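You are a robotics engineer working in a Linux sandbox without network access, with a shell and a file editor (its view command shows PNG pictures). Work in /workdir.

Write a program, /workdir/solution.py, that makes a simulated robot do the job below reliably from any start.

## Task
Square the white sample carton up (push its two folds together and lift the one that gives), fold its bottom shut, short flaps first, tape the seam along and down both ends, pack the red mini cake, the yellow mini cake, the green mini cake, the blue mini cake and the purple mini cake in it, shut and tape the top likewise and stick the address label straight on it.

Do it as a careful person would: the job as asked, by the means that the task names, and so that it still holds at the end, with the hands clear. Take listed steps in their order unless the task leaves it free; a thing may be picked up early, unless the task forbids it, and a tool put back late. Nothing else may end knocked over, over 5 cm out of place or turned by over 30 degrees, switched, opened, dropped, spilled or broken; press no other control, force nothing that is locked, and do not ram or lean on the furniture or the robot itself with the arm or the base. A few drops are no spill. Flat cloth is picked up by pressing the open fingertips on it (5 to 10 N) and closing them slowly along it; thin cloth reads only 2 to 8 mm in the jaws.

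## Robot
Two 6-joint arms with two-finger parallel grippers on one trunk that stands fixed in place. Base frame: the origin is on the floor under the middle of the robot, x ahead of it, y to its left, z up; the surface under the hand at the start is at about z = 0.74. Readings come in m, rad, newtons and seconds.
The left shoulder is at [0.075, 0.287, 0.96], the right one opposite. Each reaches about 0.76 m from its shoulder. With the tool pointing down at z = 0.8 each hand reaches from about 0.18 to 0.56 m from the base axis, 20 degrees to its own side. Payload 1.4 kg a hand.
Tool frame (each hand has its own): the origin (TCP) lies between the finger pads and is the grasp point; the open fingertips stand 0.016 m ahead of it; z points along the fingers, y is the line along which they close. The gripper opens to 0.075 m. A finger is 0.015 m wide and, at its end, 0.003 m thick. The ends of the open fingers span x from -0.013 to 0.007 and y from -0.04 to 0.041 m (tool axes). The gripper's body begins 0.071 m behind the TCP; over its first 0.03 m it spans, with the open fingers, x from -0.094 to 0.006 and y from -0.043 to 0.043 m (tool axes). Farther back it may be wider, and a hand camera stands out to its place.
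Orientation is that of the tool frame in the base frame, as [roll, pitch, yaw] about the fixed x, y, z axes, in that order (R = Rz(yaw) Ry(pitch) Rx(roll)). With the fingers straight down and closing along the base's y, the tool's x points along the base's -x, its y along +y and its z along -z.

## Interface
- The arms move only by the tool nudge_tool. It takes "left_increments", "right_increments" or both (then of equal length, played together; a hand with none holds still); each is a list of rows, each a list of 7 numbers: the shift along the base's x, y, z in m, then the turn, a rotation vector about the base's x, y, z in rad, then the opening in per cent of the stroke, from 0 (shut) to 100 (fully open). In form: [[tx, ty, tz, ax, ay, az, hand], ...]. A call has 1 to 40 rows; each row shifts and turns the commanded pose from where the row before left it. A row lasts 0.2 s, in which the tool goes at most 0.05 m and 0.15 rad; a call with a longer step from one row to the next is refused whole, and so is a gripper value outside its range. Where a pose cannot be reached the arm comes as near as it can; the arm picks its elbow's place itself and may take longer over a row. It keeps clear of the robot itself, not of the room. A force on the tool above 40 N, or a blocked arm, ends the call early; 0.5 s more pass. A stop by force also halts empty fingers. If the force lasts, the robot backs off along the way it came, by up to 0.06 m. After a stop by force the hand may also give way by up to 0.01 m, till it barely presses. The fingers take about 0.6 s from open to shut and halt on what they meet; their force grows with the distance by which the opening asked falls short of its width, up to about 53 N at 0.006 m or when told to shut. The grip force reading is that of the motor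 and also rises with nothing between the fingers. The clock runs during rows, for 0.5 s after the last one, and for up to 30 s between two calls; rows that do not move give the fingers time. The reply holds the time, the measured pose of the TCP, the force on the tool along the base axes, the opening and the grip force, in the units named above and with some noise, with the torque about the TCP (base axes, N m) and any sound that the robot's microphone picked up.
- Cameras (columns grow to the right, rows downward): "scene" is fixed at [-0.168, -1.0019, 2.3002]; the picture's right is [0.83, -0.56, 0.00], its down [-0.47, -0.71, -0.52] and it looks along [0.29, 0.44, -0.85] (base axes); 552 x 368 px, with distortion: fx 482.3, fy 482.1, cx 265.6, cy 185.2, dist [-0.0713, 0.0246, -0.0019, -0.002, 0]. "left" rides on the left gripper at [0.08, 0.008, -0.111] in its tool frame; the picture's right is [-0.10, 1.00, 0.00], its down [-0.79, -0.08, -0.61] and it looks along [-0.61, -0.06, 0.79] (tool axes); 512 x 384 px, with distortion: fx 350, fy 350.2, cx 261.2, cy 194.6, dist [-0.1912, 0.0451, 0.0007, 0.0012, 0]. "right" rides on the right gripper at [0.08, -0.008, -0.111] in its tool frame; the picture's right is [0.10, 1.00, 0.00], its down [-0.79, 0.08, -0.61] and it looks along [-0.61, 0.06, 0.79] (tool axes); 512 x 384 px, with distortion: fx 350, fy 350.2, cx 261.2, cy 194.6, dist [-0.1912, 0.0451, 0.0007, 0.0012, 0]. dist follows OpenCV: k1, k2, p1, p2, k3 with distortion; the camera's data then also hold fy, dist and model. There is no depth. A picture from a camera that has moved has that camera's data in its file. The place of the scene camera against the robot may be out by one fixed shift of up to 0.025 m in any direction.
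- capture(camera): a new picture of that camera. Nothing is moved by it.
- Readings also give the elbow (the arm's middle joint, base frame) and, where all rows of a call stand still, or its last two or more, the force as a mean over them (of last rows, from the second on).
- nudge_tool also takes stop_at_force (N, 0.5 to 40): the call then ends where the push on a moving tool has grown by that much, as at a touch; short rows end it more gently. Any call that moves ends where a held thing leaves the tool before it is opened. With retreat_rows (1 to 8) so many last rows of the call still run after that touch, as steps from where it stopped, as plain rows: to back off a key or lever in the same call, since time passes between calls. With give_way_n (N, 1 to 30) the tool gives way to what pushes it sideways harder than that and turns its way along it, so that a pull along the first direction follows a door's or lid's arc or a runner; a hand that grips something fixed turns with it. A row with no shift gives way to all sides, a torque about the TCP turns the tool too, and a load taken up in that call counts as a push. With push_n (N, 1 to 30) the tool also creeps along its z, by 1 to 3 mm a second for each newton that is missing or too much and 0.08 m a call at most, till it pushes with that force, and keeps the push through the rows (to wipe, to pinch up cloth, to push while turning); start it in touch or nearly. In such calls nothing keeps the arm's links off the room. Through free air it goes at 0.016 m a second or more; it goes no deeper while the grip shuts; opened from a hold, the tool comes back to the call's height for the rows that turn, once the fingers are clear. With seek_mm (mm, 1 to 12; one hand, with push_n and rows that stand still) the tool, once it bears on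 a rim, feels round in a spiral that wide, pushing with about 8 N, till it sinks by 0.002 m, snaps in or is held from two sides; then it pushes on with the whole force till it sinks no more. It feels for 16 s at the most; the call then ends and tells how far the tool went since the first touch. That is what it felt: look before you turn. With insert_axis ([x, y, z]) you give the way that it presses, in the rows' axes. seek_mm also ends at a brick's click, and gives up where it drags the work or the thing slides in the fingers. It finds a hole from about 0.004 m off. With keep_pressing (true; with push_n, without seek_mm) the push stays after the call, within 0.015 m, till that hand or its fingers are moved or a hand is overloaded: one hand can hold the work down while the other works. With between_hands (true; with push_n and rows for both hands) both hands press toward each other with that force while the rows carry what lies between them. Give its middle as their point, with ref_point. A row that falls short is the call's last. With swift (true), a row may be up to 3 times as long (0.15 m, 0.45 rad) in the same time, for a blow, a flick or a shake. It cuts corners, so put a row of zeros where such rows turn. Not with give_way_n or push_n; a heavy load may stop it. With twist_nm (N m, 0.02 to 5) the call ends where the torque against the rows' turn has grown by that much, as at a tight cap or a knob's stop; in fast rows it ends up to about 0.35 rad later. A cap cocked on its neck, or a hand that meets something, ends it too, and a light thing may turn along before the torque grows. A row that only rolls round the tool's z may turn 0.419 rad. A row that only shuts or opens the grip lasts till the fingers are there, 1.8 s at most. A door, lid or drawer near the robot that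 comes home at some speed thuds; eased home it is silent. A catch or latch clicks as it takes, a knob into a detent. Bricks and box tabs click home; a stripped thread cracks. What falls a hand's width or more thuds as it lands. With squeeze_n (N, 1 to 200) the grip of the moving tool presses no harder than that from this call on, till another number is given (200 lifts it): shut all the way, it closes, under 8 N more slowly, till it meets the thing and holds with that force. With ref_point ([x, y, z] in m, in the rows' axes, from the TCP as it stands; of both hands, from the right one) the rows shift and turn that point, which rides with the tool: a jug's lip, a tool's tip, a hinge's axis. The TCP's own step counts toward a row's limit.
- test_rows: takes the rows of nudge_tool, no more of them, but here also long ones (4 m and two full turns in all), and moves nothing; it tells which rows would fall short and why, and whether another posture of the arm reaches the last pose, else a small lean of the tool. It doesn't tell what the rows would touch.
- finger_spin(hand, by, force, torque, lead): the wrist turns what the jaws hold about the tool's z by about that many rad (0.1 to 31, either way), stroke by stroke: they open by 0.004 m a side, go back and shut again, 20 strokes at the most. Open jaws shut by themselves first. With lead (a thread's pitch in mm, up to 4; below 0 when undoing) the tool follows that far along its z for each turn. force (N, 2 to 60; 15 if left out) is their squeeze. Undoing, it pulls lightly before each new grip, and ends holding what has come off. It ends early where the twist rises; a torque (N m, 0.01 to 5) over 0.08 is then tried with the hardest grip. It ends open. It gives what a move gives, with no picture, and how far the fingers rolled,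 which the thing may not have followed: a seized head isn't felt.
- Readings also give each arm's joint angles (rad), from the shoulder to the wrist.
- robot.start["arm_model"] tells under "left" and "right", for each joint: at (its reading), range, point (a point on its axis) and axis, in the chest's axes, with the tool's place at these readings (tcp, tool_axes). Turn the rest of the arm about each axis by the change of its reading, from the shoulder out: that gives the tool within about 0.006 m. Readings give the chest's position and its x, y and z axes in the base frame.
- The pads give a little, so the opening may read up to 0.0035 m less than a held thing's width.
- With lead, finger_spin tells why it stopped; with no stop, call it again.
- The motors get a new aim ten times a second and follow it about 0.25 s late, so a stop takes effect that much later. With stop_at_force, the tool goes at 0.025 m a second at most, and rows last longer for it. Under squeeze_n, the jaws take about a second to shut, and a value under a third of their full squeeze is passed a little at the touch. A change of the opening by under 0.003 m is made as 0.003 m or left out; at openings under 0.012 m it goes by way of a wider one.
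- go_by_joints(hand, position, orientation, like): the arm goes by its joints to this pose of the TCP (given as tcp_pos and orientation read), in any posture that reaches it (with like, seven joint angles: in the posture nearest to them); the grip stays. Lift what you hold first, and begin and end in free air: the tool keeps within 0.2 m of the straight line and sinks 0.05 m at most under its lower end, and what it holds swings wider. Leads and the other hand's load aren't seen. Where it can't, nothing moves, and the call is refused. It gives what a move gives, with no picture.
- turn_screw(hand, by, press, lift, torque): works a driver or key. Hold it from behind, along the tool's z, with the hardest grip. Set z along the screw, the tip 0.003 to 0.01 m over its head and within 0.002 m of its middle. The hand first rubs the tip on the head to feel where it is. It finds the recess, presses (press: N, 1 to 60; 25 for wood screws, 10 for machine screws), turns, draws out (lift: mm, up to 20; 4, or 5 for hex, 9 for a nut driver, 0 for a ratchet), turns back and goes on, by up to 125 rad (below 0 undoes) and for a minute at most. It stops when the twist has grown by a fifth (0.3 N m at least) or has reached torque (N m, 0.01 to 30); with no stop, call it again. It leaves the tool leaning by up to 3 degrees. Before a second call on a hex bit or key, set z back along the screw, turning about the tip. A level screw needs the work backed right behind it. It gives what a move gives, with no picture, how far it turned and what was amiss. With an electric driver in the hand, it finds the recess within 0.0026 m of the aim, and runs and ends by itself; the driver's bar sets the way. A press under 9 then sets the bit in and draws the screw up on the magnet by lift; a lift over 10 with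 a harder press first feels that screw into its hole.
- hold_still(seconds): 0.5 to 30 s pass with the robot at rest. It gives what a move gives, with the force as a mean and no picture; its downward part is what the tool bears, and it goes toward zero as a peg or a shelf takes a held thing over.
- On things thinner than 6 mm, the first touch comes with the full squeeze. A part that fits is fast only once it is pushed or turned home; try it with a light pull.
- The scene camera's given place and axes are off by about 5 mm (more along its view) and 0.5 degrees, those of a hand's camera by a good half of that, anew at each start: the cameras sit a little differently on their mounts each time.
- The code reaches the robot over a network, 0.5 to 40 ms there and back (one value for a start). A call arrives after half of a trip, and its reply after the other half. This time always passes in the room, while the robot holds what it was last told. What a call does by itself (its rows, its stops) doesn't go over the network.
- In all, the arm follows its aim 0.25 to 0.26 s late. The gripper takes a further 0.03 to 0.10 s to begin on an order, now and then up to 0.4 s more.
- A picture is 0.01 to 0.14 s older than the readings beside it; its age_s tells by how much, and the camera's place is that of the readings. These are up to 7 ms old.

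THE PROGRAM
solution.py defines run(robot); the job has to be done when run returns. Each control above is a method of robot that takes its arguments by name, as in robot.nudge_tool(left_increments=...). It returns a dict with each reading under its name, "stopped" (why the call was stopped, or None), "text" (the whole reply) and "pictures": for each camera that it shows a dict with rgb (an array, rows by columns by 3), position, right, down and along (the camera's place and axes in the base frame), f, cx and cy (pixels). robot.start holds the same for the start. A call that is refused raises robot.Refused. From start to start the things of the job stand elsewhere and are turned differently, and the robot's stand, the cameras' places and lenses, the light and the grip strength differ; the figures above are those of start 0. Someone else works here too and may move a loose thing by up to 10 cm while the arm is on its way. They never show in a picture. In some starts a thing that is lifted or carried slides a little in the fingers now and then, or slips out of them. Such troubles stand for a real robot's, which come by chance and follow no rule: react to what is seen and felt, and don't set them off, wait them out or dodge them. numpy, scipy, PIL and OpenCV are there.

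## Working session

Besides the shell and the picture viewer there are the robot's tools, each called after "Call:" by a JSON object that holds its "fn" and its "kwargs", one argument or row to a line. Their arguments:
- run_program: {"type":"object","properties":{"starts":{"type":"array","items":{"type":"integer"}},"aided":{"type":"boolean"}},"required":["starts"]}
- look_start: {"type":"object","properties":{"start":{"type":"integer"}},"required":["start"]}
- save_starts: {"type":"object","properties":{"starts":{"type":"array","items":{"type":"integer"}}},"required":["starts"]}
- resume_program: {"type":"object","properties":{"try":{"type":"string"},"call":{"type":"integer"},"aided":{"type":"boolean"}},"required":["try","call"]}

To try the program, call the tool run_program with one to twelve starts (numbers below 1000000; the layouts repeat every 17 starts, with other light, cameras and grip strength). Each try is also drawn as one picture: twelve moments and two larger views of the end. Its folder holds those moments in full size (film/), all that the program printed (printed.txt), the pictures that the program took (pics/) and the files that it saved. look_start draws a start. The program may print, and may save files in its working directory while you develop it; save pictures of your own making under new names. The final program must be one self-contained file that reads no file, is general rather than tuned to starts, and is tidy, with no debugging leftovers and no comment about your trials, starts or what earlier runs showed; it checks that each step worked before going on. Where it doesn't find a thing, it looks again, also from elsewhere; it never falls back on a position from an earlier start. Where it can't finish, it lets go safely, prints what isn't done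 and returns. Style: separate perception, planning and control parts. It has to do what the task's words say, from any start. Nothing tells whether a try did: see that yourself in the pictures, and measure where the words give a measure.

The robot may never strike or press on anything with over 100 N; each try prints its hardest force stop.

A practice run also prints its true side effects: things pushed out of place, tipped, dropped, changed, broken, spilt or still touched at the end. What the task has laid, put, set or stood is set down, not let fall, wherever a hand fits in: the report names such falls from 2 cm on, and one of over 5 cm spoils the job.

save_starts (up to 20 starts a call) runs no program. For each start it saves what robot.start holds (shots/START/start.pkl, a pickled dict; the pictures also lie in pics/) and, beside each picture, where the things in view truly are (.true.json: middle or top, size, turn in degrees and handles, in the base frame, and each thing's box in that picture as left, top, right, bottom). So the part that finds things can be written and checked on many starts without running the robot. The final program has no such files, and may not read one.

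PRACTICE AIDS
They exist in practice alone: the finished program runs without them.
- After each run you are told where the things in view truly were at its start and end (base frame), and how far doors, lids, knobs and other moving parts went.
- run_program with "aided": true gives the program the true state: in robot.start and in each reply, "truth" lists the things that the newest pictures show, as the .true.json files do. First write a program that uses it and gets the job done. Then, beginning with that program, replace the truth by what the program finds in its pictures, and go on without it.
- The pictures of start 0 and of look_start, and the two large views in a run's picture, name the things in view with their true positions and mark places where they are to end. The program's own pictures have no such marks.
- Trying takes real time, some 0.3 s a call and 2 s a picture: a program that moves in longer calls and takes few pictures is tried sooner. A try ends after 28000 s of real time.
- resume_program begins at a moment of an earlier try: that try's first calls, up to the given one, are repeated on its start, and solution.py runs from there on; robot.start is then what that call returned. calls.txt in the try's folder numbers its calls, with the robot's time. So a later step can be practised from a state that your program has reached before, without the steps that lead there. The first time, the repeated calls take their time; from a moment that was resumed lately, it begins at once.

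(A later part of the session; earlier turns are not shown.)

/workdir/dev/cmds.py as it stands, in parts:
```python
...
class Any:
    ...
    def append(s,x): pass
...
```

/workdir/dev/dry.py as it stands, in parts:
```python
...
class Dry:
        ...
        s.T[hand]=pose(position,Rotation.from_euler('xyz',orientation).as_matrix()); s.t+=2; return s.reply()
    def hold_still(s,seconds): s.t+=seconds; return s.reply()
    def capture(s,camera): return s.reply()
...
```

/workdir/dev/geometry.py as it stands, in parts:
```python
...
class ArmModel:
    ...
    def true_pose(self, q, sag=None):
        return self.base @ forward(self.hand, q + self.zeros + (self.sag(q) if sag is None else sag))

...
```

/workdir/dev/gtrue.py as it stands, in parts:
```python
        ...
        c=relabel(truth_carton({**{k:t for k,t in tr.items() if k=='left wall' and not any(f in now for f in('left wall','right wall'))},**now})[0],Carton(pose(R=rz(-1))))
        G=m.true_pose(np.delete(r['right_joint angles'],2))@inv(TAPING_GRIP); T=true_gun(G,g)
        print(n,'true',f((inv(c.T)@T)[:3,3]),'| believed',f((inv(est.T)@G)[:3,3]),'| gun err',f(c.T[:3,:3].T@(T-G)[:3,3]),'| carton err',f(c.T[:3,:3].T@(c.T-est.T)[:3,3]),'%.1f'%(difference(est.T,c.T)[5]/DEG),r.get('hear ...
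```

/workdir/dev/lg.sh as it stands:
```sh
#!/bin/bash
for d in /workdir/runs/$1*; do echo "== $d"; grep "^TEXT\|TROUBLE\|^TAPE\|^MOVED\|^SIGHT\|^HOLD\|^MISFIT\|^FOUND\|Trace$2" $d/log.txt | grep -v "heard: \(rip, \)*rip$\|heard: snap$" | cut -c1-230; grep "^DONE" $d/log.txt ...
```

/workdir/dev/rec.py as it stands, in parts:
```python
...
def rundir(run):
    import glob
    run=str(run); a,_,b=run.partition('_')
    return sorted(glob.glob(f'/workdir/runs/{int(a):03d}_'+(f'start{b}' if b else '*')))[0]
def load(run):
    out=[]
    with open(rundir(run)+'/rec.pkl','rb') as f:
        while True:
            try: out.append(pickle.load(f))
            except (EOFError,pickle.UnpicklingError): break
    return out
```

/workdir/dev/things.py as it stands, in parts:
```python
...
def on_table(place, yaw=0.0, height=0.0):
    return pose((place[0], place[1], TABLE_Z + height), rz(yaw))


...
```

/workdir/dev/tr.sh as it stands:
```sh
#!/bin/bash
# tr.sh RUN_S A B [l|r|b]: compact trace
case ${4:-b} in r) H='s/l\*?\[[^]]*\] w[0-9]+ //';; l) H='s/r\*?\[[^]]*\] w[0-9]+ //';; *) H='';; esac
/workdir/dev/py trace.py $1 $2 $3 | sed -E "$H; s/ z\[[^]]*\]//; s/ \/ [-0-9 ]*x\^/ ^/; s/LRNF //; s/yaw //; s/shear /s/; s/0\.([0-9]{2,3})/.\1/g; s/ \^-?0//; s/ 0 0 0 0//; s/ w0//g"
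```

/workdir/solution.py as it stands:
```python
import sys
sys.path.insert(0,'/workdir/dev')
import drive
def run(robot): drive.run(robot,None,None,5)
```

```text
truly, at the start (base frame, m): white sample carton middle [0.376, -0.136, 0.742], turned -96.0 degrees; mini cake middle [0.357, 0.289, 0.76], turned 117.0 degrees; white sample carton inside top [0.332, -0.131, 0.828], turned -96.0 degrees; mini cake middle [0.503, 0.012, 0.76], turned -90.0 degrees; mini cake middle [0.316, 0.186, 0.76], turned 63.0 degrees; mini cake middle [0.276, 0.281, 0.76], turned 81.0 degrees; mini cake middle [0.423, 0.139, 0.76], turned 176.0 degrees; address label middle [0.537, 0.115, 0.815], turned -96.0 degrees; white sample carton right bottom flap middle [0.267, -0.331, 0.745], turned to -0.0 degrees (shut 90.0, open 0.0); white sample carton right wall middle [0.356, -0.34, 0.745], turned to 2.0 degrees (shut 90.0, open 0.0); white sample carton back bottom flap middle [0.266, -0.295, 0.752], turned to 0.0 degrees (shut 90.0, open 0.0); white sample carton back wall middle [0.36, -0.305, 0.752], turned to 178.0 degrees (shut 90.0, open 0.0); red tape gun middle [0.363, -0.562, 0.769], turned 4.0 degrees; white sample carton right top flap middle [0.446, -0.348, 0.745], turned to -0.0 degrees (shut 90.0, open 0.0); white sample carton back top flap middle [0.453, -0.314, 0.752], turned to 0.0 degrees (shut 90.0, open 0.0); label feeder middle [0.563, 0.112, 0.777], turned -96.0 degrees
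truly, at the end (base frame, m): white sample carton middle [0.517, -0.17, 0.792], turned -53.0 degrees; address label middle [0.436, -0.21, 0.845], turned -143.0 degrees; white sample carton back top flap middle [0.413, -0.248, 0.843], turned to 90.2 degrees (shut 90.0, open 0.0); red tape gun middle [0.365, -0.564, 0.769], turned 4.0 degrees; white sample carton back wall middle [0.378, -0.274, 0.792], turned to 90.1 degrees (shut 90.0, open 0.0); white sample carton right top flap middle [0.495, -0.285, 0.839], turned to 89.9 degrees (shut 90.0, open 0.0); white sample carton left top flap middle [0.401, -0.159, 0.839], turned to 89.9 degrees (shut 90.0, open 0.0); white sample carton right wall middle [0.521, -0.32, 0.792], turned to 89.9 degrees (shut 90.0, open 0.0); white sample carton front top flap middle [0.483, -0.196, 0.843], turned to 90.1 degrees (shut 90.0, open 0.0)
truly, parts that move: white sample carton right bottom flap turns from 90 (shut) to 0 (open) degrees: -0 at the start, -2.1 to 149.6 on the way, 89.7 at the end; white sample carton right wall turns from 90 (shut) to 0 (open) degrees: 2 at the start, 2 to 135 on the way, 89.9 at the end; white sample carton back bottom flap turns from 90 (shut) to 0 (open) degrees: 0 at the start, -42.8 to 90.3 on the way, 90 at the end; white sample carton back wall turns from 90 (shut) to 0 (open) degrees: 178 at the start, 45 to 178 on the way, 90.1 at the end; white sample carton right top flap turns from 90 (shut) to 0 (open) degrees: -0 at the start, -0 to 152.2 on the way, 89.9 at the end; white sample carton back top flap turns from 90 (shut) to 0 (open) degrees: 0 at the start, -52.7 to 90.3 on the way, 90.2 at the end; white sample carton left bottom flap turns from 90 (shut) to 0 (open) degrees: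 0 at the start, -0.1 to 103.2 on the way, 89.7 at the end; white sample carton left wall turns from 90 (shut) to 0 (open) degrees: 2 at the start, 2 to 135 on the way, 89.9 at the end
reached end

start 347: the program ran to its end; ended at 1388 s after 797 calls; force stops 0; side effects: none; picture: runs/090_start347/film.png
truly, at the start (base frame, m): white sample carton middle [0.463, -0.196, 0.742], turned -88.0 degrees; mini cake middle [0.514, 0.273, 0.76], turned 101.0 degrees; white sample carton inside top [0.418, -0.198, 0.828], turned -88.0 degrees; mini cake middle [0.694, -0.135, 0.76], turned 163.0 degrees; mini cake middle [0.533, 0.008, 0.76], turned -174.0 degrees; mini cake middle [0.452, 0.109, 0.76], turned -46.0 degrees; mini cake middle [0.412, 0.203, 0.76], turned 156.0 degrees; address label middle [0.631, 0.083, 0.815], turned -91.0 degrees; white sample carton left bottom flap middle [0.372, -0.164, 0.749], turned to 0.0 degrees (shut 90.0, open 0.0); white sample carton front bottom flap middle [0.369, -0.199, 0.742], turned to 0.0 degrees (shut 90.0, open 0.0); white sample carton left wall middle [0.462, -0.161, 0.749], turned to 2.0 degrees (shut 90.0, open 0.0); white sample carton back bottom flap middle [0.373, -0.369, 0.752], turned to 0.0 degrees (shut 90.0, open 0.0); white sample carton left top flap middle [0.552, -0.159, 0.749], turned to 0.0 degrees (shut 90.0, open 0.0); white sample carton front top flap middle [0.556, -0.194, 0.742], turned to 0.0 degrees (shut 90.0, open 0.0); white sample carton back wall middle [0.467, -0.366, 0.752], turned to 178.0 degrees (shut 90.0, open 0.0); white sample carton back top flap middle [0.561, -0.364, 0.752], turned to 0.0 degrees (shut 90.0, open 0.0)
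truly, at the end (base frame, m): white sample carton middle [0.523, -0.174, 0.792], turned -54.0 degrees; address label middle [0.442, -0.214, 0.845], turned -145.0 degrees; white sample carton back top flap middle [0.416, -0.25, 0.843], turned to 90.2 degrees (shut 90.0, open 0.0); white sample carton back wall middle [0.381, -0.275, 0.792], turned to 90.0 degrees (shut 90.0, open 0.0); white sample carton right top flap middle [0.498, -0.288, 0.839], turned to 89.9 degrees (shut 90.0, open 0.0); white sample carton left top flap middle [0.406, -0.161, 0.839], turned to 89.9 degrees (shut 90.0, open 0.0); white sample carton right wall middle [0.523, -0.324, 0.792], turned to 90.0 degrees (shut 90.0, open 0.0); white sample carton front top flap middle [0.487, -0.199, 0.843], turned to 90.1 degrees (shut 90.0, open 0.0)
truly, parts that move: white sample carton left bottom flap turns from 90 (shut) to 0 (open) degrees: 0 at the start, 0 to 101.9 on the way, 89.7 at the end; white sample carton front bottom flap turns from 90 (shut) to 0 (open) degrees: 0 at the start, -53 to 90.3 on the way, 90 at the end; white sample carton left wall turns from 90 (shut) to 0 (open) degrees: 2 at the start, 2 to 135 on the way, 90 at the end; white sample carton back bottom flap turns from 90 (shut) to 0 (open) degrees: 0 at the start, -42.5 to 90.3 on the way, 90 at the end; white sample carton left top flap turns from 90 (shut) to 0 (open) degrees: 0 at the start, -0.6 to 101.2 on the way, 89.9 at the end; white sample carton front top flap turns from 90 (shut) to 0 (open) degrees: 0 at the start, -52.8 to 90.3 on the way, 90.1 at the end; white sample carton back wall turns from 90 (shut) to 0 (open) degrees: 178 at the start, 45 to 178 on the way, 90 at the end; white sample carton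 back top flap turns from 90 (shut) to 0 (open) degrees: 0 at the start, -52.5 to 90.3 on the way, 90.2 at the end
reached end

start 350: the program ran to its end; ended at 1308 s after 755 calls; force stops 0; side effects: none; picture: runs/090_start350/film.png
truly, at the start (base frame, m): white sample carton middle [0.434, -0.293, 0.742], turned -46.0 degrees; mini cake middle [0.266, 0.2, 0.76], turned 76.0 degrees; white sample carton inside top [0.402, -0.324, 0.828], turned -46.0 degrees; mini cake middle [0.264, 0.007, 0.76], turned 45.0 degrees; mini cake middle [0.364, -0.081, 0.76], turned -24.0 degrees; mini cake middle [0.468, 0.163, 0.76], turned 174.0 degrees; mini cake middle [0.428, 0.062, 0.76], turned -34.0 degrees; address label middle [0.558, 0.041, 0.815], turned -101.0 degrees; white sample carton left wall middle [0.409, -0.268, 0.749], turned to 2.0 degrees (shut 90.0, open 0.0); white sample carton left top flap middle [0.474, -0.206, 0.749], turned to 0.0 degrees (shut 90.0, open 0.0); white sample carton left bottom flap middle [0.345, -0.331, 0.749], turned to 0.0 degrees (shut 90.0, open 0.0); white sample carton front top flap middle [0.501, -0.228, 0.742], turned to 0.0 degrees (shut 90.0, open 0.0); white sample carton front bottom flap middle [0.366, -0.359, 0.742], turned to 0.0 degrees (shut 90.0, open 0.0); white sample carton back wall middle [0.552, -0.415, 0.752], turned to 178.0 degrees (shut 90.0, open 0.0); white sample carton back top flap middle [0.619, -0.35, 0.752], turned to 0.0 degrees (shut 90.0, open 0.0); label feeder middle [0.584, 0.036, 0.777], turned -101.0 degrees
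truly, at the end (base frame, m): white sample carton middle [0.516, -0.162, 0.792], turned -52.0 degrees; address label middle [0.437, -0.202, 0.845], turned -139.0 degrees; white sample carton back top flap middle [0.414, -0.243, 0.843], turned to 90.2 degrees (shut 90.0, open 0.0); white sample carton back wall middle [0.38, -0.27, 0.792], turned to 90.0 degrees (shut 90.0, open 0.0); white sample carton right top flap middle [0.497, -0.278, 0.839], turned to 90.0 degrees (shut 90.0, open 0.0); white sample carton left top flap middle [0.399, -0.154, 0.839], turned to 90.0 degrees (shut 90.0, open 0.0); white sample carton right wall middle [0.524, -0.311, 0.792], turned to 90.0 degrees (shut 90.0, open 0.0); white sample carton front top flap middle [0.482, -0.189, 0.843], turned to 90.2 degrees (shut 90.0, open 0.0); white sample carton left wall middle [0.372, -0.121, 0.792], turned to 90.0 degrees (shut 90.0, open 0.0)
truly, parts that move: white sample carton left wall turns from 90 (shut) to 0 (open) degrees: 2 at the start, 2 to 135 on the way, 90 at the end; white sample carton left top flap turns from 90 (shut) to 0 (open) degrees: 0 at the start, -0.8 to 102.7 on the way, 90 at the end; white sample carton left bottom flap turns from 90 (shut) to 0 (open) degrees: 0 at the start, 0 to 104 on the way, 89.7 at the end; white sample carton front top flap turns from 90 (shut) to 0 (open) degrees: 0 at the start, -52.2 to 90.3 on the way, 90.2 at the end; white sample carton front bottom flap turns from 90 (shut) to 0 (open) degrees: 0 at the start, -53.2 to 90.3 on the way, 90 at the end; white sample carton back wall turns from 90 (shut) to 0 (open) degrees: 178 at the start, 45 to 178 on the way, 90 at the end; white sample carton back top flap turns from 90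 (shut) to 0 (open) degrees: 0 at the start, -53 to 90.3 on the way, 90.2 at the end; white sample carton back bottom flap turns from 90 (shut) to 0 (open) degrees: 0 at the start, -42.5 to 90.3 on the way, 90 at the end
reached end

start 351: the program ran to its end; ended at 1391 s after 784 calls; force stops 0; side effects: none; picture: runs/090_start351/film.png
truly, at the start (base frame, m): white sample carton middle [0.56, -0.272, 0.742], turned -117.0 degrees; mini cake middle [0.452, 0.167, 0.76], turned 175.0 degrees; white sample carton inside top [0.521, -0.251, 0.828], turned -117.0 degrees; mini cake middle [0.383, -0.078, 0.76], turned -116.0 degrees; mini cake middle [0.544, 0.041, 0.76], turned -102.0 degrees; mini cake middle [0.542, 0.13, 0.76], turned 67.0 degrees; mini cake middle [0.503, -0.052, 0.76], turned -178.0 degrees; address label middle [0.657, 0.004, 0.815], turned -111.0 degrees; white sample carton left bottom flap middle [0.496, -0.2, 0.749], turned to 0.0 degrees (shut 90.0, open 0.0); white sample carton front bottom flap middle [0.477, -0.229, 0.742], turned to 0.0 degrees (shut 90.0, open 0.0); white sample carton back bottom flap middle [0.4, -0.381, 0.752], turned to 0.0 degrees (shut 90.0, open 0.0); white sample carton right bottom flap middle [0.388, -0.414, 0.745], turned to -0.0 degrees (shut 90.0, open 0.0); white sample carton left wall middle [0.576, -0.24, 0.749], turned to 2.0 degrees (shut 90.0, open 0.0); white sample carton back wall middle [0.484, -0.423, 0.752], turned to 178.0 degrees (shut 90.0, open 0.0); white sample carton left top flap middle [0.657, -0.281, 0.749], turned to 0.0 degrees (shut 90.0, open 0.0); white sample carton front top flap middle [0.644, -0.314, 0.742], turned to 0.0 degrees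 (shut 90.0, open 0.0)
truly, at the end (base frame, m): white sample carton middle [0.525, -0.164, 0.792], turned -52.0 degrees; address label middle [0.449, -0.204, 0.845], turned -141.0 degrees; white sample carton back top flap middle [0.422, -0.243, 0.843], turned to 90.2 degrees (shut 90.0, open 0.0); white sample carton back wall middle [0.387, -0.27, 0.792], turned to 90.0 degrees (shut 90.0, open 0.0); white sample carton right top flap middle [0.504, -0.279, 0.839], turned to 90.0 degrees (shut 90.0, open 0.0); white sample carton left top flap middle [0.408, -0.154, 0.839], turned to 90.0 degrees (shut 90.0, open 0.0); white sample carton right wall middle [0.53, -0.313, 0.792], turned to 90.0 degrees (shut 90.0, open 0.0); white sample carton front top flap middle [0.491, -0.19, 0.843], turned to 90.3 degrees (shut 90.0, open 0.0)
truly, parts that move: white sample carton left bottom flap turns from 90 (shut) to 0 (open) degrees: 0 at the start, 0 to 104.5 on the way, 89.7 at the end; white sample carton front bottom flap turns from 90 (shut) to 0 (open) degrees: 0 at the start, -53 to 90.3 on the way, 90 at the end; white sample carton back bottom flap turns from 90 (shut) to 0 (open) degrees: 0 at the start, -52 to 90.3 on the way, 90 at the end; white sample carton right bottom flap turns from 90 (shut) to 0 (open) degrees: -0 at the start, -0.1 to 150.5 on the way, 89.7 at the end; white sample carton left wall turns from 90 (shut) to 0 (open) degrees: 2 at the start, 2 to 135 on the way, 90 at the end; white sample carton back wall turns from 90 (shut) to 0 (open) degrees: 178 at the start, 45 to 178 on the way, 90 at the end; white sample carton left top flap turns from 90 (shut) to 0 (open) degrees: 0 at the start, -0.7 to 103.7 on the way, 90 at the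 end; white sample carton front top flap turns from 90 (shut) to 0 (open) degrees: 0 at the start, -42.8 to 90.3 on the way, 90.3 at the end
reached end

start 352: the program ran to its end; ended at 1426 s after 834 calls; force stops 0; side effects: none; picture: runs/090_start352/film.png
truly, at the start (base frame, m): mini cake middle [0.437, 0.052, 0.76], turned 58.0 degrees; white sample carton inside top [0.402, -0.319, 0.828], turned -95.0 degrees; mini cake middle [0.365, -0.042, 0.76], turned -45.0 degrees; mini cake middle [0.357, -0.129, 0.76], turned -105.0 degrees; mini cake middle [0.522, 0.063, 0.76], turned 106.0 degrees; mini cake middle [0.452, -0.155, 0.76], turned -154.0 degrees; address label middle [0.603, -0.071, 0.815], turned -95.0 degrees; white sample carton left bottom flap middle [0.359, -0.281, 0.749], turned to 0.0 degrees (shut 90.0, open 0.0); white sample carton front bottom flap middle [0.352, -0.315, 0.742], turned to 0.0 degrees (shut 90.0, open 0.0); white sample carton left wall middle [0.449, -0.288, 0.749], turned to 2.0 degrees (shut 90.0, open 0.0); white sample carton back bottom flap middle [0.338, -0.485, 0.752], turned to 0.0 degrees (shut 90.0, open 0.0); white sample carton left top flap middle [0.539, -0.296, 0.749], turned to 0.0 degrees (shut 90.0, open 0.0); white sample carton front top flap middle [0.539, -0.331, 0.742], turned to 0.0 degrees (shut 90.0, open 0.0); white sample carton back wall middle [0.432, -0.492, 0.752], turned to 178.0 degrees (shut 90.0, open 0.0); white sample carton back top flap middle [0.525, -0.5, 0.752], turned to 0.0 degrees (shut 90.0, open 0.0)
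truly, at the end (base frame, m): white sample carton middle [0.506, -0.18, 0.792], turned -55.0 degrees; address label middle [0.427, -0.212, 0.845], turned -143.0 degrees; white sample carton back top flap middle [0.398, -0.254, 0.843], turned to 90.2 degrees (shut 90.0, open 0.0); white sample carton back wall middle [0.363, -0.278, 0.792], turned to 89.9 degrees (shut 90.0, open 0.0); white sample carton right top flap middle [0.479, -0.293, 0.839], turned to 90.0 degrees (shut 90.0, open 0.0); white sample carton left top flap middle [0.389, -0.165, 0.839], turned to 90.0 degrees (shut 90.0, open 0.0); white sample carton right wall middle [0.504, -0.329, 0.792], turned to 90.1 degrees (shut 90.0, open 0.0); white sample carton front top flap middle [0.47, -0.204, 0.843], turned to 90.3 degrees (shut 90.0, open 0.0)
truly, parts that move: white sample carton left bottom flap turns from 90 (shut) to 0 (open) degrees: 0 at the start, 0 to 100.3 on the way, 89.7 at the end; white sample carton front bottom flap turns from 90 (shut) to 0 (open) degrees: 0 at the start, -52.9 to 90.3 on the way, 90 at the end; white sample carton left wall turns from 90 (shut) to 0 (open) degrees: 2 at the start, 2 to 135 on the way, 90.1 at the end; white sample carton back bottom flap turns from 90 (shut) to 0 (open) degrees: 0 at the start, -42.5 to 90.3 on the way, 90 at the end; white sample carton left top flap turns from 90 (shut) to 0 (open) degrees: 0 at the start, -0.7 to 99.5 on the way, 90 at the end; white sample carton front top flap turns from 90 (shut) to 0 (open) degrees: 0 at the start, -52.3 to 90.3 on the way, 90.3 at the end; white sample carton back wall turns from 90 (shut) to 0 (open) degrees: 178 at the start, 45 to 178 on the way, 89.9 at the end; white sample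 carton back top flap turns from 90 (shut) to 0 (open) degrees: 0 at the start, -52.9 to 90.3 on the way, 90.2 at the end
reached end

start 353: the program ran to its end; ended at 1327 s after 764 calls; force stops 0; side effects: none; picture: runs/090_start353/film.png
truly, at the start (base frame, m): white sample carton middle [0.473, -0.188, 0.742], turned -48.0 degrees; mini cake middle [0.328, 0.249, 0.76], turned -118.0 degrees; white sample carton inside top [0.44, -0.218, 0.828], turned -48.0 degrees; mini cake middle [0.347, 0.112, 0.76], turned -173.0 degrees; mini cake middle [0.371, -0.016, 0.76], turned -100.0 degrees; mini cake middle [0.434, 0.143, 0.76], turned -108.0 degrees; mini cake middle [0.534, 0.058, 0.76], turned 6.0 degrees; address label middle [0.604, 0.176, 0.815], turned -66.0 degrees; white sample carton left bottom flap middle [0.383, -0.222, 0.749], turned to 0.0 degrees (shut 90.0, open 0.0); white sample carton front bottom flap middle [0.403, -0.251, 0.742], turned to 0.0 degrees (shut 90.0, open 0.0); white sample carton left wall middle [0.45, -0.162, 0.749], turned to 2.0 degrees (shut 90.0, open 0.0); white sample carton left top flap middle [0.516, -0.101, 0.749], turned to 0.0 degrees (shut 90.0, open 0.0); white sample carton front top flap middle [0.543, -0.125, 0.742], turned to 0.0 degrees (shut 90.0, open 0.0); white sample carton back bottom flap middle [0.517, -0.377, 0.752], turned to 0.0 degrees (shut 90.0, open 0.0); white sample carton back wall middle [0.587, -0.314, 0.752], turned to 178.0 degrees (shut 90.0, open 0.0); white sample carton right bottom flap middle [0.544, -0.4, 0.745], turned to -0.0 degrees (shut 90.0, open 0.0)
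truly, at the end (base frame, m): white sample carton middle [0.523, -0.163, 0.792], turned -52.0 degrees; address label middle [0.445, -0.207, 0.845], turned -141.0 degrees; white sample carton back top flap middle [0.421, -0.244, 0.843], turned to 90.2 degrees (shut 90.0, open 0.0); white sample carton back wall middle [0.386, -0.27, 0.792], turned to 90.5 degrees (shut 90.0, open 0.0); white sample carton right top flap middle [0.503, -0.279, 0.839], turned to 89.9 degrees (shut 90.0, open 0.0); white sample carton left top flap middle [0.407, -0.154, 0.839], turned to 89.9 degrees (shut 90.0, open 0.0); white sample carton right wall middle [0.529, -0.314, 0.792], turned to 89.5 degrees (shut 90.0, open 0.0); white sample carton front top flap middle [0.489, -0.19, 0.843], turned to 90.0 degrees (shut 90.0, open 0.0); white sample carton left wall middle [0.381, -0.12, 0.792], turned to 89.5 degrees (shut 90.0, open 0.0)
truly, parts that move: white sample carton left bottom flap turns from 90 (shut) to 0 (open) degrees: 0 at the start, -0.5 to 105.1 on the way, 89.7 at the end; white sample carton front bottom flap turns from 90 (shut) to 0 (open) degrees: 0 at the start, -53.3 to 90.3 on the way, 90 at the end; white sample carton left wall turns from 90 (shut) to 0 (open) degrees: 2 at the start, 2 to 135 on the way, 89.5 at the end; white sample carton left top flap turns from 90 (shut) to 0 (open) degrees: 0 at the start, -0.4 to 102.9 on the way, 89.9 at the end; white sample carton front top flap turns from 90 (shut) to 0 (open) degrees: 0 at the start, -42.5 to 90.3 on the way, 90 at the end; white sample carton back bottom flap turns from 90 (shut) to 0 (open) degrees: 0 at the start, -51.9 to 90.3 on the way, 90 at the end; white sample carton back wall turns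 from 90 (shut) to 0 (open) degrees: 178 at the start, 45 to 178 on the way, 90.5 at the end; white sample carton right bottom flap turns from 90 (shut) to 0 (open) degrees: -0 at the start, -1.2 to 151.6 on the way, 89.7 at the end
reached end
```

```bash
cd /workdir/dev; export OMP_NUM_THREADS=1 OPENBLAS_NUM_THREADS=1; ./py build.py /workdir/solution.py; cut -c1-220 ../runs/090_start341/log.txt | head -40; ./tr.sh 90_341 52 135 b | cut -c1-130
```

```text
unused: []
twice: set() lines 2934 longest 156
MISFIT 0.31
FOUND gun [ 0.61 -0.53] [3 2 -0.2] carton [ 0.53 -0.23] [5 1 0.3] feeder [0.73 0.01] [1 2 0.0] red [0.57 0.28] [1 1 0.0] yellow [0.44 0.16] [1 1 0.0] green [0.45 0.06] [1 2 0.0] blue [0.6 0.2] [1 1 0.0] purple [0.59 0.04
DONE 51 survey t=41 real=233 cpu=39
SEE 60 drag at [ 0.446 -0.235  0.747] yaw -95.0 z[-1.    0.09  0.  ] shear 86.7 LRNF 0 0 0 0 / 0 0 0 0 off 21 0 5.0 like 0.99 ERR 3 3 0.0 z-1 sh-1.3 fl 0 0 0 0
THING 64 purple off 2 -1 0.0 like 0.93 ERR 3 1 0.0
LIFT 69 left purple width 0.0530
SEE 81 make_room at [ 0.445 -0.235  0.747] yaw -94.3 z[-1.    0.07  0.  ] shear 86.7 LRNF 0 0 0 0 / 0 0 0 0 off -1 0 0.8 like 0.98 ERR 2 3 0.8 z-1 sh-1.3 fl 0 0 0 0
SEE 105 lean_over at [ 0.454 -0.086  0.815] yaw -95.4 z[-1.    0.09  0.  ] shear 32.0 LRNF -2 0 -20 4 / 0 0 0 0 off 3 63 -1.1 like 0.87 ERR -2 -34 -0.8 z26 sh-25.4 fl -2 0 -20 4
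SEE 119 lean_over at [ 0.451 -0.062  0.814] yaw -95.8 z[-0.99  0.1   0.  ] shear 33.3 LRNF 0 -48 4 32 / 0 0 0 0 off -8 -22 -0.4 like 0.70 ERR 2 41 -2.2 z67 sh-54.7 fl 0 -48 4 32
MOVED purple 6 65 0.0
SEE 140 lean_over at [ 0.448 -0.122  0.745] yaw -92.7 z[-1.    0.05  0.  ] shear 88.0 LRNF 26 -40 12 42 / 0 0 0 0 off -7 -107 3.1 like 1.00 ERR 2 2 -0.0 z-3 sh0.1 fl 26 -40 12 42
TROUBLE 140 the carton is not square < upend:183 square:150 confirm:21
RECOVER 141
SEE 156 recover at [ 0.446 -0.125  0.747] yaw -92.7 z[-1.    0.05  0.  ] shear 86.7 LRNF 26 -40 12 42 / 0 0 0 0 off -2 -4 0.0 like 1.00 ERR 0 -2 -0.0 z-1 sh-1.2 fl 26 -40 12 42
THING 160 yellow off -5 53 0.0 like 0.97 ERR 3 -2 0.0
THING 163 yellow off -1 3 0.0 like 0.94 ERR 2 1 0.0
LIFT 166 left yellow width 0.0528
THING 177 green off NONE like 0.09 ERR NONE
TROUBLE 177 the green cake is gone from its place < upend:183 square:143 make_room:62 clear:271 move_cake:222 pick_cake:210 still_there:70 still_there:98 confirm:21
RECOVER 178
SEE 193 recover at [ 0.446 -0.124  0.747] yaw -92.7 z[-1.    0.05  0.  ] shear 86.7 LRNF 26 -40 12 42 / 0 0 0 0 off 0 1 0.0 like 1.00 ERR 0 -1 -0.0 z-1 sh-1.2 fl 26 -40 12 42
SEE 201 make_room at [ 0.446 -0.121  0.747] yaw -92.7 z[-1.    0.05  0.  ] shear 86.7 LRNF 26 -40 12 42 / 0 0 0 0 off -0 3 0.0 like 1.00 ERR 0 2 -0.0 z-1 sh-1.2 fl 26 -40 12 42
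SEE 226 lean_over at [0.46  0.024 0.774] yaw -80.1 z[-0.99 -0.17  0.  ] shear -68.0 LRNF 22 -56 8 16 / 0 0 0 0 off 9 59 12.6 like 0.98 ERR 0 3 0.8 z-1 sh-143.1 fl 22 -56 7 16
TROUBLE 226 the carton is not square < upend:183 square:150 confirm:21
RECOVER 227
SEE 242 recover at [0.46  0.02  0.774] yaw -80.9 z[-0.99 -0.16  0.  ] shear -68.0 LRNF 18 -56 10 10 / 0 0 0 0 off 0 -4 -0.8 like 1.00 ERR -0 -1 -0.0 z-1 sh-143.1 fl 18 -56 9 10
TROUBLE 242 the carton is not square < upend:183 square:150 confirm:21
RECOVER 243
SEE 257 recover at [0.46  0.02  0.774] yaw -80.9 z[-0.99 -0.16  0.  ] shear -68.0 LRNF 18 -58 12 10 / 0 0 0 0 off 0 0 -0.0 like 0.98 ERR -0 -1 -0.0 z-1 sh-143.1 fl 18 -58 11 10
TROUBLE 257 the carton is not square < upend:183 square:150 confirm:21
RECOVER 258
SEE 272 recover at [0.459 0.02  0.774] yaw -80.9 z[-0.99 -0.16  0.  ] shear -68.0 LRNF 16 -60 12 10 / 0 0 0 0 off -1 0 0.0 like 0.98 ERR -1 -1 -0.0 z-1 sh-143.1 fl 16 -60 11 10
TROUBLE 272 the carton is not square < upend:183 square:150 confirm:21
52 l*[525 -85 796] r*[537 -345 792] [.528 -.236 .748] -86.9 s88.0
53 l*[519 -80 746] r*[538 -347 751] [.528 -.236 .748] -86.9 s88.0
54 l*[450 -82 746] r*[418 -349 751] [.448 -.238 .748] -93.7 s88.0
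55 l[448 -82 746] r*[408 -349 751] [.443 -.238 .748] -95.0 s88.0
56 l*[447 -76 777] r*[407 -348 788] [.443 -.238 .748] -95.0 s88.0
57 l*[375 -76 952] w75 r*[282 -247 971] w75 [.443 -.238 .748] -95.0 s88.0
58 l[374 -76 952] w75 r[281 -247 971] w75 [.443 -.238 .748] -95.0 s88.0
61 l[374 -76 952] w75 r*[247 -462 1061] w75 [.443 -.238 .748] -95.0 s88.0
62 l*[597 29 819] w75 r[246 -462 1061] w75 [.443 -.239 .748] -95.1 s88.0
63 l[598 30 819] w75 r[246 -462 1061] w75 [.443 -.239 .748] -95.1 s88.0
65 l*[602 29 767] w75 r[246 -462 1061] w75 [.443 -.239 .748] -95.1 s88.0
66 l*[595 29 751] w75 r[246 -462 1061] w75 [.443 -.239 .748] -95.1 s88.0
67 l*[594 31 751] w75 r[246 -462 1061] w75 [.443 -.239 .748] -95.1 s88.0
68 l*[598 28 759] w75 r[246 -462 1061] w75 [.443 -.239 .748] -95.1 s88.0
69 l*[598 28 759] w53 r[246 -462 1061] w75 [.443 -.239 .748] -95.1 s88.0
70 l*[596 29 818] w53 r[246 -462 1061] w75 [.443 -.239 .748] -95.1 s88.0
71 l*[524 108 798] w53 r[246 -462 1061] w75 [.443 -.239 .748] -95.1 s88.0
72 l*[526 106 777] w53 r[246 -462 1061] w75 [.443 -.239 .748] -95.1 s88.0
73 l*[526 108 771] w53 r[246 -462 1061] w75 [.443 -.239 .748] -95.1 s88.0
74 l*[524 108 758] w53 r[246 -462 1061] w75 [.443 -.239 .748] -95.1 s88.0
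75 l*[523 109 758] w75 r[246 -462 1061] w75 [.443 -.239 .748] -95.1 s88.0
76 l*[522 109 807] w75 r[246 -462 1061] w75 [.443 -.239 .748] -95.1 s88.0
77 l*[523 109 808] w75 r[246 -462 1061] w75 [.443 -.239 .748] -95.1 s88.0
78 l*[376 -51 929] w75 r*[329 -339 972] w75 [.443 -.238 .748] -95.0 s88.0
79 l[375 -52 929] w75 r[329 -339 971] w75 [.443 -.238 .748] -95.0 s88.0
82 l*[458 -27 797] r*[428 -461 791] [.443 -.238 .748] -95.0 s88.0
83 l*[462 -29 759] r*[431 -462 754] [.443 -.238 .748] -95.0 s88.0
84 l*[461 -26 749] r*[428 -459 749] [.443 -.238 .748] -95.0 s88.0
85 l*[462 -27 740] r*[429 -460 738] [.443 -.238 .748] -95.0 s88.0
86 l*[462 -25 739] r*[426 -435 742] [.443 -.234 .748] -95.4 s88.0
87 l*[462 -25 739] r*[431 -436 746] [.444 -.234 .748] -94.9 s88.0
88 l*[459 -31 740] r*[432 -433 747] [.444 -.234 .749] -95.0 s88.0 ^1
89 l*[457 -36 742] r*[432 -428 750] [.444 -.234 .749] -95.1 s86.8
90 l*[458 -35 742] r*[432 -428 757] [.444 -.233 .753] -95.0 s84.6
91 l*[458 -35 742] r*[430 -426 772] [.443 -.232 .761] -95.3 s79.2
92 l*[459 -33 741] r*[431 -400 841] [.444 -.217 .795] -95.3 s53.4
93 l*[460 -30 740] r*[444 -257 912] [.452 -.143 .829] -95.2 s-5.6 ^-1
94 l*[467 91 848] r*[446 -247 896] [.452 -.134 .828] -95.0 s-8.6
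95 l[469 96 848] r*[452 -166 848] [.46 -.016 .822] -94.5 s24.0
96 l[469 97 848] r[452 -166 848] [.46 -.015 .822] -94.5 s24.1
97 l[469 97 848] r*[442 -260 954] [.456 -.052 .79] -94.8 s57.4
98 l*[347 15 1012] w75 r*[302 -223 1042] w75 [.456 -.052 .79] -94.8 s57.4
99 l[346 15 1012] w75 r[302 -223 1042] w75 [.456 -.052 .79] -94.8 s57.4
102 l*[353 81 1009] w75 r*[344 -189 1040] w75 [.456 -.051 .79] -94.6 s57.4
103 l[353 81 1009] w75 r[344 -189 1041] w75 [.456 -.051 .79] -94.6 s57.4
106 l*[470 104 783] r*[435 -287 907] [.456 -.052 .789] -94.8 s57.4
107 l*[476 97 748] r*[438 -268 895] [.455 -.065 .747] -94.8 s88.0
108 l[475 96 748] r*[436 -265 893] [.455 -.065 .747] -94.8 s88.0
109 l[476 96 748] r*[436 -264 893] [.455 -.065 .747] -94.8 s88.0
110 l*[465 55 749] r*[441 -220 892] [.449 -.104 .747] -93.6 s88.0
111 l*[466 58 748] r*[446 -146 910] [.449 -.103 .747] -93.6 s88.0
112 l*[479 196 854] r*[447 -145 881] [.449 -.102 .747] -93.5 s88.0
113 l[479 196 854] r*[450 -49 826] [.449 -.103 .748] -93.6 s88.0
114 l[479 196 854] r[450 -50 826] [.449 -.103 .748] -93.6 s88.0
115 l[479 196 854] r*[447 -149 954] [.449 -.102 .748] -93.6 s88.0
116 l*[364 106 1033] w75 r*[305 -159 1014] w75 [.449 -.102 .747] -93.5 s88.0
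117 l[365 107 1033] w75 r[305 -159 1014] w75 [.449 -.102 .747] -93.5 s88.0
120 l*[472 131 784] r*[429 -260 905] [.449 -.103 .748] -93.6 s88.0
121 l*[478 121 754] r*[434 -244 897] [.449 -.103 .748] -93.6 s88.0
122 l[478 121 754] r*[433 -242 891] [.449 -.103 .748] -93.6 s88.0
123 l*[462 81 745] r*[436 -195 891] [.446 -.124 .748] -92.7 s87.9
124 l*[463 89 741] r*[442 -119 910] [.446 -.124 .748] -92.7 s87.9
125 l*[478 221 854] r*[443 -120 880] [.446 -.124 .748] -92.7 s87.9
126 l[478 221 854] r*[446 -24 824] [.446 -.124 .748] -92.7 s87.9
127 l[478 221 854] r[446 -24 824] [.446 -.124 .748] -92.7 s87.9
128 l[478 221 854] r*[444 -125 952] [.446 -.124 .748] -92.7 s87.9
129 l*[361 133 1034] w75 r*[312 -101 1038] w75 [.446 -.124 .748] -92.7 s87.9
130 l[361 133 1035] w75 r[312 -101 1039] w75 [.446 -.124 .748] -92.7 s87.9
133 l*[391 90 1022] w75 r*[285 -123 1029] w75 [.446 -.124 .748] -92.7 s87.9
134 l[391 90 1022] w75 r[285 -123 1029] w75 [.446 -.124 .748] -92.7 s87.9
```

View /workdir/runs/090_start341/film.png

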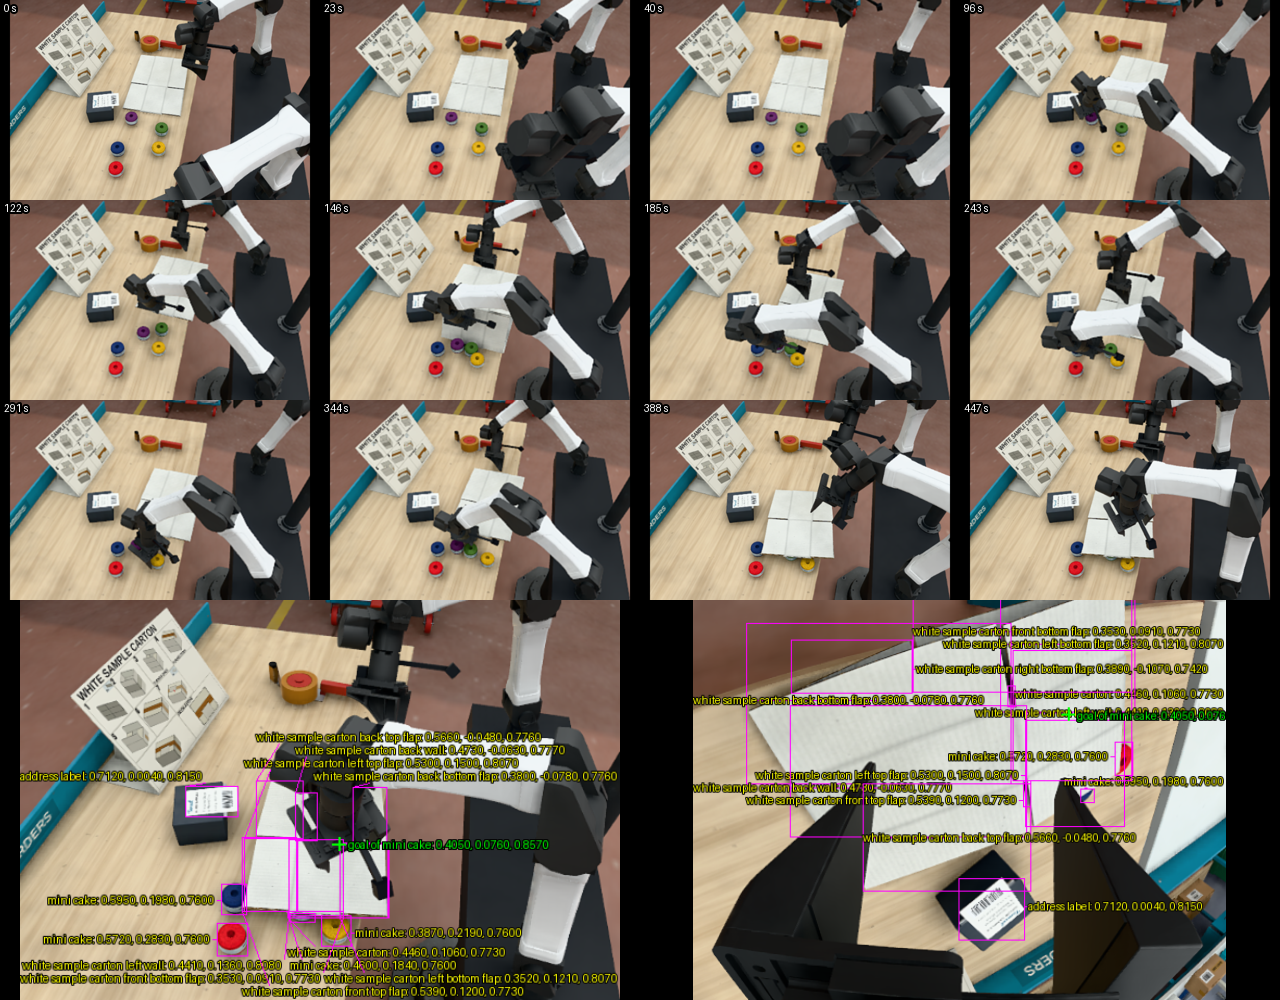

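```bash
cd /workdir/dev; export OMP_NUM_THREADS=1 OPENBLAS_NUM_THREADS=1; cat btab.py; cat rec.py | head -50; ./lg.sh 090 | grep -v "^FOUND\|^MISFIT\|^HOLD\|^SIGHT\|^SEAT\|^TAPE 1.0. 0.048 0.048 True\|the carton is not square" | cut -c1-150; grep -h "^SEAT.*True" ../runs/090*/log.txt | awk '{print $6}' | sort | tr '\n' ' '
```

```text
"""btab.py RUN_S...: buckle attempts: heights over felt table"""
from drive import *
from rec import load, rundir
for run in sys.argv[1:]:
    try:
        cks=sorted(glob.glob(rundir(run)+'/ck_[0-9]*.pkl') or glob.glob('/workdir/runs/*_start%s/ck_051*.pkl'%run.split('_')[1])); M=pickle.load(open(cks[0],'rb'))['arms']['model']
    except Exception as e: print(run,'skip'); continue
    tr={}; seq=[]; out=[]
    def flush():
        if len(seq)>3:
            k=min(range(min(4,len(seq))),key=lambda i:seq[i][2][2]+100*(seq[i][2][0]<302)); l0,r0=seq[k][1][2],seq[k][2][2]
            print(run,seq[0][0],'felt %.1f %.1f |'%(l0,r0),' '.join('%.0f,%.0f/%.0f,%.1f%s'%(L[0],L[2]-l0,R[0],R[2]-r0,'(%.0f)'%a if a>2.5 else '') for n,L,R,a in seq[k+1:][-7:]))
        seq.clear()
    for n,name,kw,r in load(run):
        tr.update({t['name'].replace('white sample ','').replace('carton ',''):t for t in r.get('truth',[])})
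        if name!='nudge_tool' or 'carton' not in tr: continue
        c=tr['carton']; F=inv(on_table(c['centre'],c['yaw']*DEG)); T={h:F@M[h].true_pose(np.delete(r[h+'_joint angles'],2)) for h in SIDE}; p={h:tf(T[h],TIP)*1000 for h in SIDE}
        ang=tr.get('left wall',tr.get('right wall'))['now']
        if ang>80: break
        ok=p['left'][0]<-100 and p['left'][2]<12 and p['right'][2]<70 and r['right_grip_width']<.002 and abs(T['right'][0,2]+.42)<.2 and abs(T['right'][1,2])<.15
        if ok or seq: seq.append((n,p['left'],p['right'],ang))
        if not ok: flush()
    flush()
import pickle, numpy as np, os
class Rec:
    """dev wrapper: records all calls"""
    def __init__(s,robot):
        s.r=robot; s.start=robot.start; s.Refused=robot.Refused; s.n=0
        s.f=open('rec.pkl','wb'); s.dump('start',{},robot.start)
    def dump(s,name,kw,r):
        pickle.dump((s.n,name,kw,r),s.f); s.f.flush()
    def __getattr__(s,name):
        def f(**kw):
            s.n+=1
            r=getattr(s.r,name)(**kw); s.dump(name,kw,r); return r
        return f
def rundir(run):
    import glob
    run=str(run); a,_,b=run.partition('_')
    return sorted(glob.glob(f'/workdir/runs/{int(a):03d}_'+(f'start{b}' if b else '*')))[0]
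def load(run):
    out=[]
    with open(rundir(run)+'/rec.pkl','rb') as f:
        while True:
            try: out.append(pickle.load(f))
            except (EOFError,pickle.UnpicklingError): break
    return out
== /workdir/runs/090_start338
DONE 697 label t=1247 real=2473 cpu=153
== /workdir/runs/090_start339
DONE 741 label t=1362 real=2639 cpu=158
== /workdir/runs/090_start340
TEXT 631 heard: snap, rip, snap, rip
DONE 691 label t=1258 real=2453 cpu=150
== /workdir/runs/090_start341
MOVED purple 6 65 0.0
TROUBLE 177 the green cake is gone from its place < upend:183 square:143 make_room:62 clear:271 move_cake:222 pick_cake:210 still_there:70 still_there
DONE 51 survey t=41 real=233 cpu=39
== /workdir/runs/090_start342
DONE 731 label t=1282 real=2607 cpu=157
== /workdir/runs/090_start345
TEXT 197 stopped in row 1 (right hand): the held thing left the tool; the commanded pose is now the measured one
DONE 750 label t=1326 real=2594 cpu=159
== /workdir/runs/090_start346
DONE 714 label t=1263 real=2476 cpu=152
== /workdir/runs/090_start347
DONE 770 label t=1357 real=2661 cpu=165
== /workdir/runs/090_start350
DONE 730 label t=1280 real=2624 cpu=158
== /workdir/runs/090_start351
TEXT 694 heard: snap, rip, snap, rip
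DONE 757 label t=1359 real=2686 cpu=161
== /workdir/runs/090_start352
DONE 807 label t=1395 real=2721 cpu=156
== /workdir/runs/090_start353
DONE 737 label t=1295 real=2545 cpu=154
0.07 0.07 0.08 0.08 0.09 0.09 0.09 0.09 0.09 0.10 0.10 0.10 0.10 0.10 0.11 0.12 0.12 0.13 0.15 0.16 0.17 0.25 
```

```bash
cd /workdir/dev; export OMP_NUM_THREADS=1 OPENBLAS_NUM_THREADS=1; cat > ltab.py <<'E'
"""ltab.py RUN_S...: lean-over: right tip rel. to the upper right fold (u,z mm), wall angle, slide"""
from drive import *
from rec import rundir
def calls(run):
    with open(rundir(run)+'/rec.pkl','rb') as f:
        while True:
            try: yield pickle.load(f)
            except Exception: return
for run in sys.argv[1:]:
    try:
        cks=sorted(glob.glob(rundir(run)+'/ck_[0-9]*.pkl') or glob.glob('/workdir/runs/*_start%s/ck_051*.pkl'%run.split('_')[1])); M=pickle.load(open(cks[0],'rb'))['arms']['model']
    except Exception as e: print(run,'skip'); continue
    tr={}; out=[]; F0=None
    for n,name,kw,r in calls(run):
        tr.update({t['name'].replace('white sample ','').replace('carton ',''):t for t in r.get('truth',[])})
        if name not in('nudge_tool','hold_still') or 'carton' not in tr: continue
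        c=tr['carton']; F=inv(on_table(c['centre'],c['yaw']*DEG)); ang=tr.get('left wall',tr.get('right wall'))['now']
        if ang<20 and not out: continue
        T=F@M['right'].true_pose(np.delete(r['right_joint angles'],2)); p=tf(T,TIP)-vec(LENGTH/2+WIDTH*np.cos(ang*DEG),0,CARD/2+WIDTH*np.sin(ang*DEG))
        if F0 is None: F0=F; head='%s %d (%.2f %.2f %d)'%(run,n,*c['centre'][:2],c['yaw'])
        if p[2]>.03: break
        s=tf(F0,c['centre'])[0]*1000
        out.append('%3.0f:%3.0f,%3.0f%s'%(ang,p[0]*1000,p[2]*1000,'[%d]'%s if abs(s)>2 else ''))
        if len(out)>9: break
    if out: print(head,' '.join(out))
E
./py ltab.py $(ls -d ../runs/08[4-9]* ../runs/090* | sed 's/.*\/0*//; s/start//')
```

```text
85_256 93 (0.45 -0.15 -95)  38:-10, -3  95: -2, -2 101: -1, -4 135: 14,-16 135: 15,-16
85_257 218 (0.43 -0.23 -102)  36: -8, -2  95:  2, -1 101:  1, -3 135: 17,-15 135: 17,-15
85_260 113 (0.42 -0.19 -99)  36:-13, -2  94: -2, -2 100: -3, -4 135: 14,-15[-2] 135: 14,-15[-2]
85_267 128 (0.39 -0.18 -86)  33:-10, -3  95: -2, -4 101: -1, -5 135: 10,-10 135: 10,-10
85_271 114 (0.40 -0.26 -93)  31: -9, -2  96:  1, -2 102:  2, -4 135: 13,-11[-2] 135: 13,-11[-2]
86_255 88 (0.36 -0.16 -82)  33:-11, -2  95: -1, -3 101: -1, -4 135: 10,-11 135: 10,-11
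86_257 96 (0.39 -0.15 -86)  38: -8, -3  95:  2, -1 101:  1, -4 135: 19,-15[-3] 135: 19,-15[-3]
86_267 128 (0.38 -0.17 -88)  35:-11, -5  94: -2, -5 100: -3, -6 135:  9,-13 135:  9,-13
86_271 115 (0.41 -0.25 -95)  32: -9, -3  94:  0, -3 100:  1, -5 135: 15,-14 135: 15,-14
86_272 112 (0.35 -0.15 -80)  33:-14, -3  95: -2, -4 101: -2, -5 135:  7,-10 135:  7,-10
86_274 120 (0.39 -0.15 -80)  35:-17, -2  95: -4, -1 100: -5, -3 135:  9,-12 135:  8,-12
86_282 99 (0.40 -0.25 -100)  39: -7, -3  94:  3, -2 100:  4, -4 135: 15,-12[3] 135: 14,-12[3]
86_286 108 (0.44 -0.15 -89)  38: -9, -3  96:  2, -2 102:  2, -3 135: 15,-14 135: 15,-13
87_289 111 (0.35 -0.15 -80)  33:-14, -2  95: -3, -4 101: -3, -5 135:  3, -6 135:  3, -6
87_292 107 (0.40 -0.20 -104)  38: -9, -4  92:  0, -4  99:  1, -5 135: 16,-14 135: 15,-14
87_293 122 (0.42 -0.20 -90)  38: -5, -6  94:  4, -4[2] 100:  4, -6[2] 135: 16,-13[2] 135: 16,-13[2]
Traceback (most recent call last):
  File "/workdir/dev/ltab.py", line 17, in <module>
    c=tr['carton']; F=inv(on_table(c['centre'],c['yaw']*DEG)); ang=tr.get('left wall',tr.get('right wall'))['now']
                                                                   ~~~~~~~~~~~~~~~~~~~~~~~~~~~~~~~~~~~~~~~~^^^^^^^
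TypeError: 'NoneType' object is not subscriptable
```

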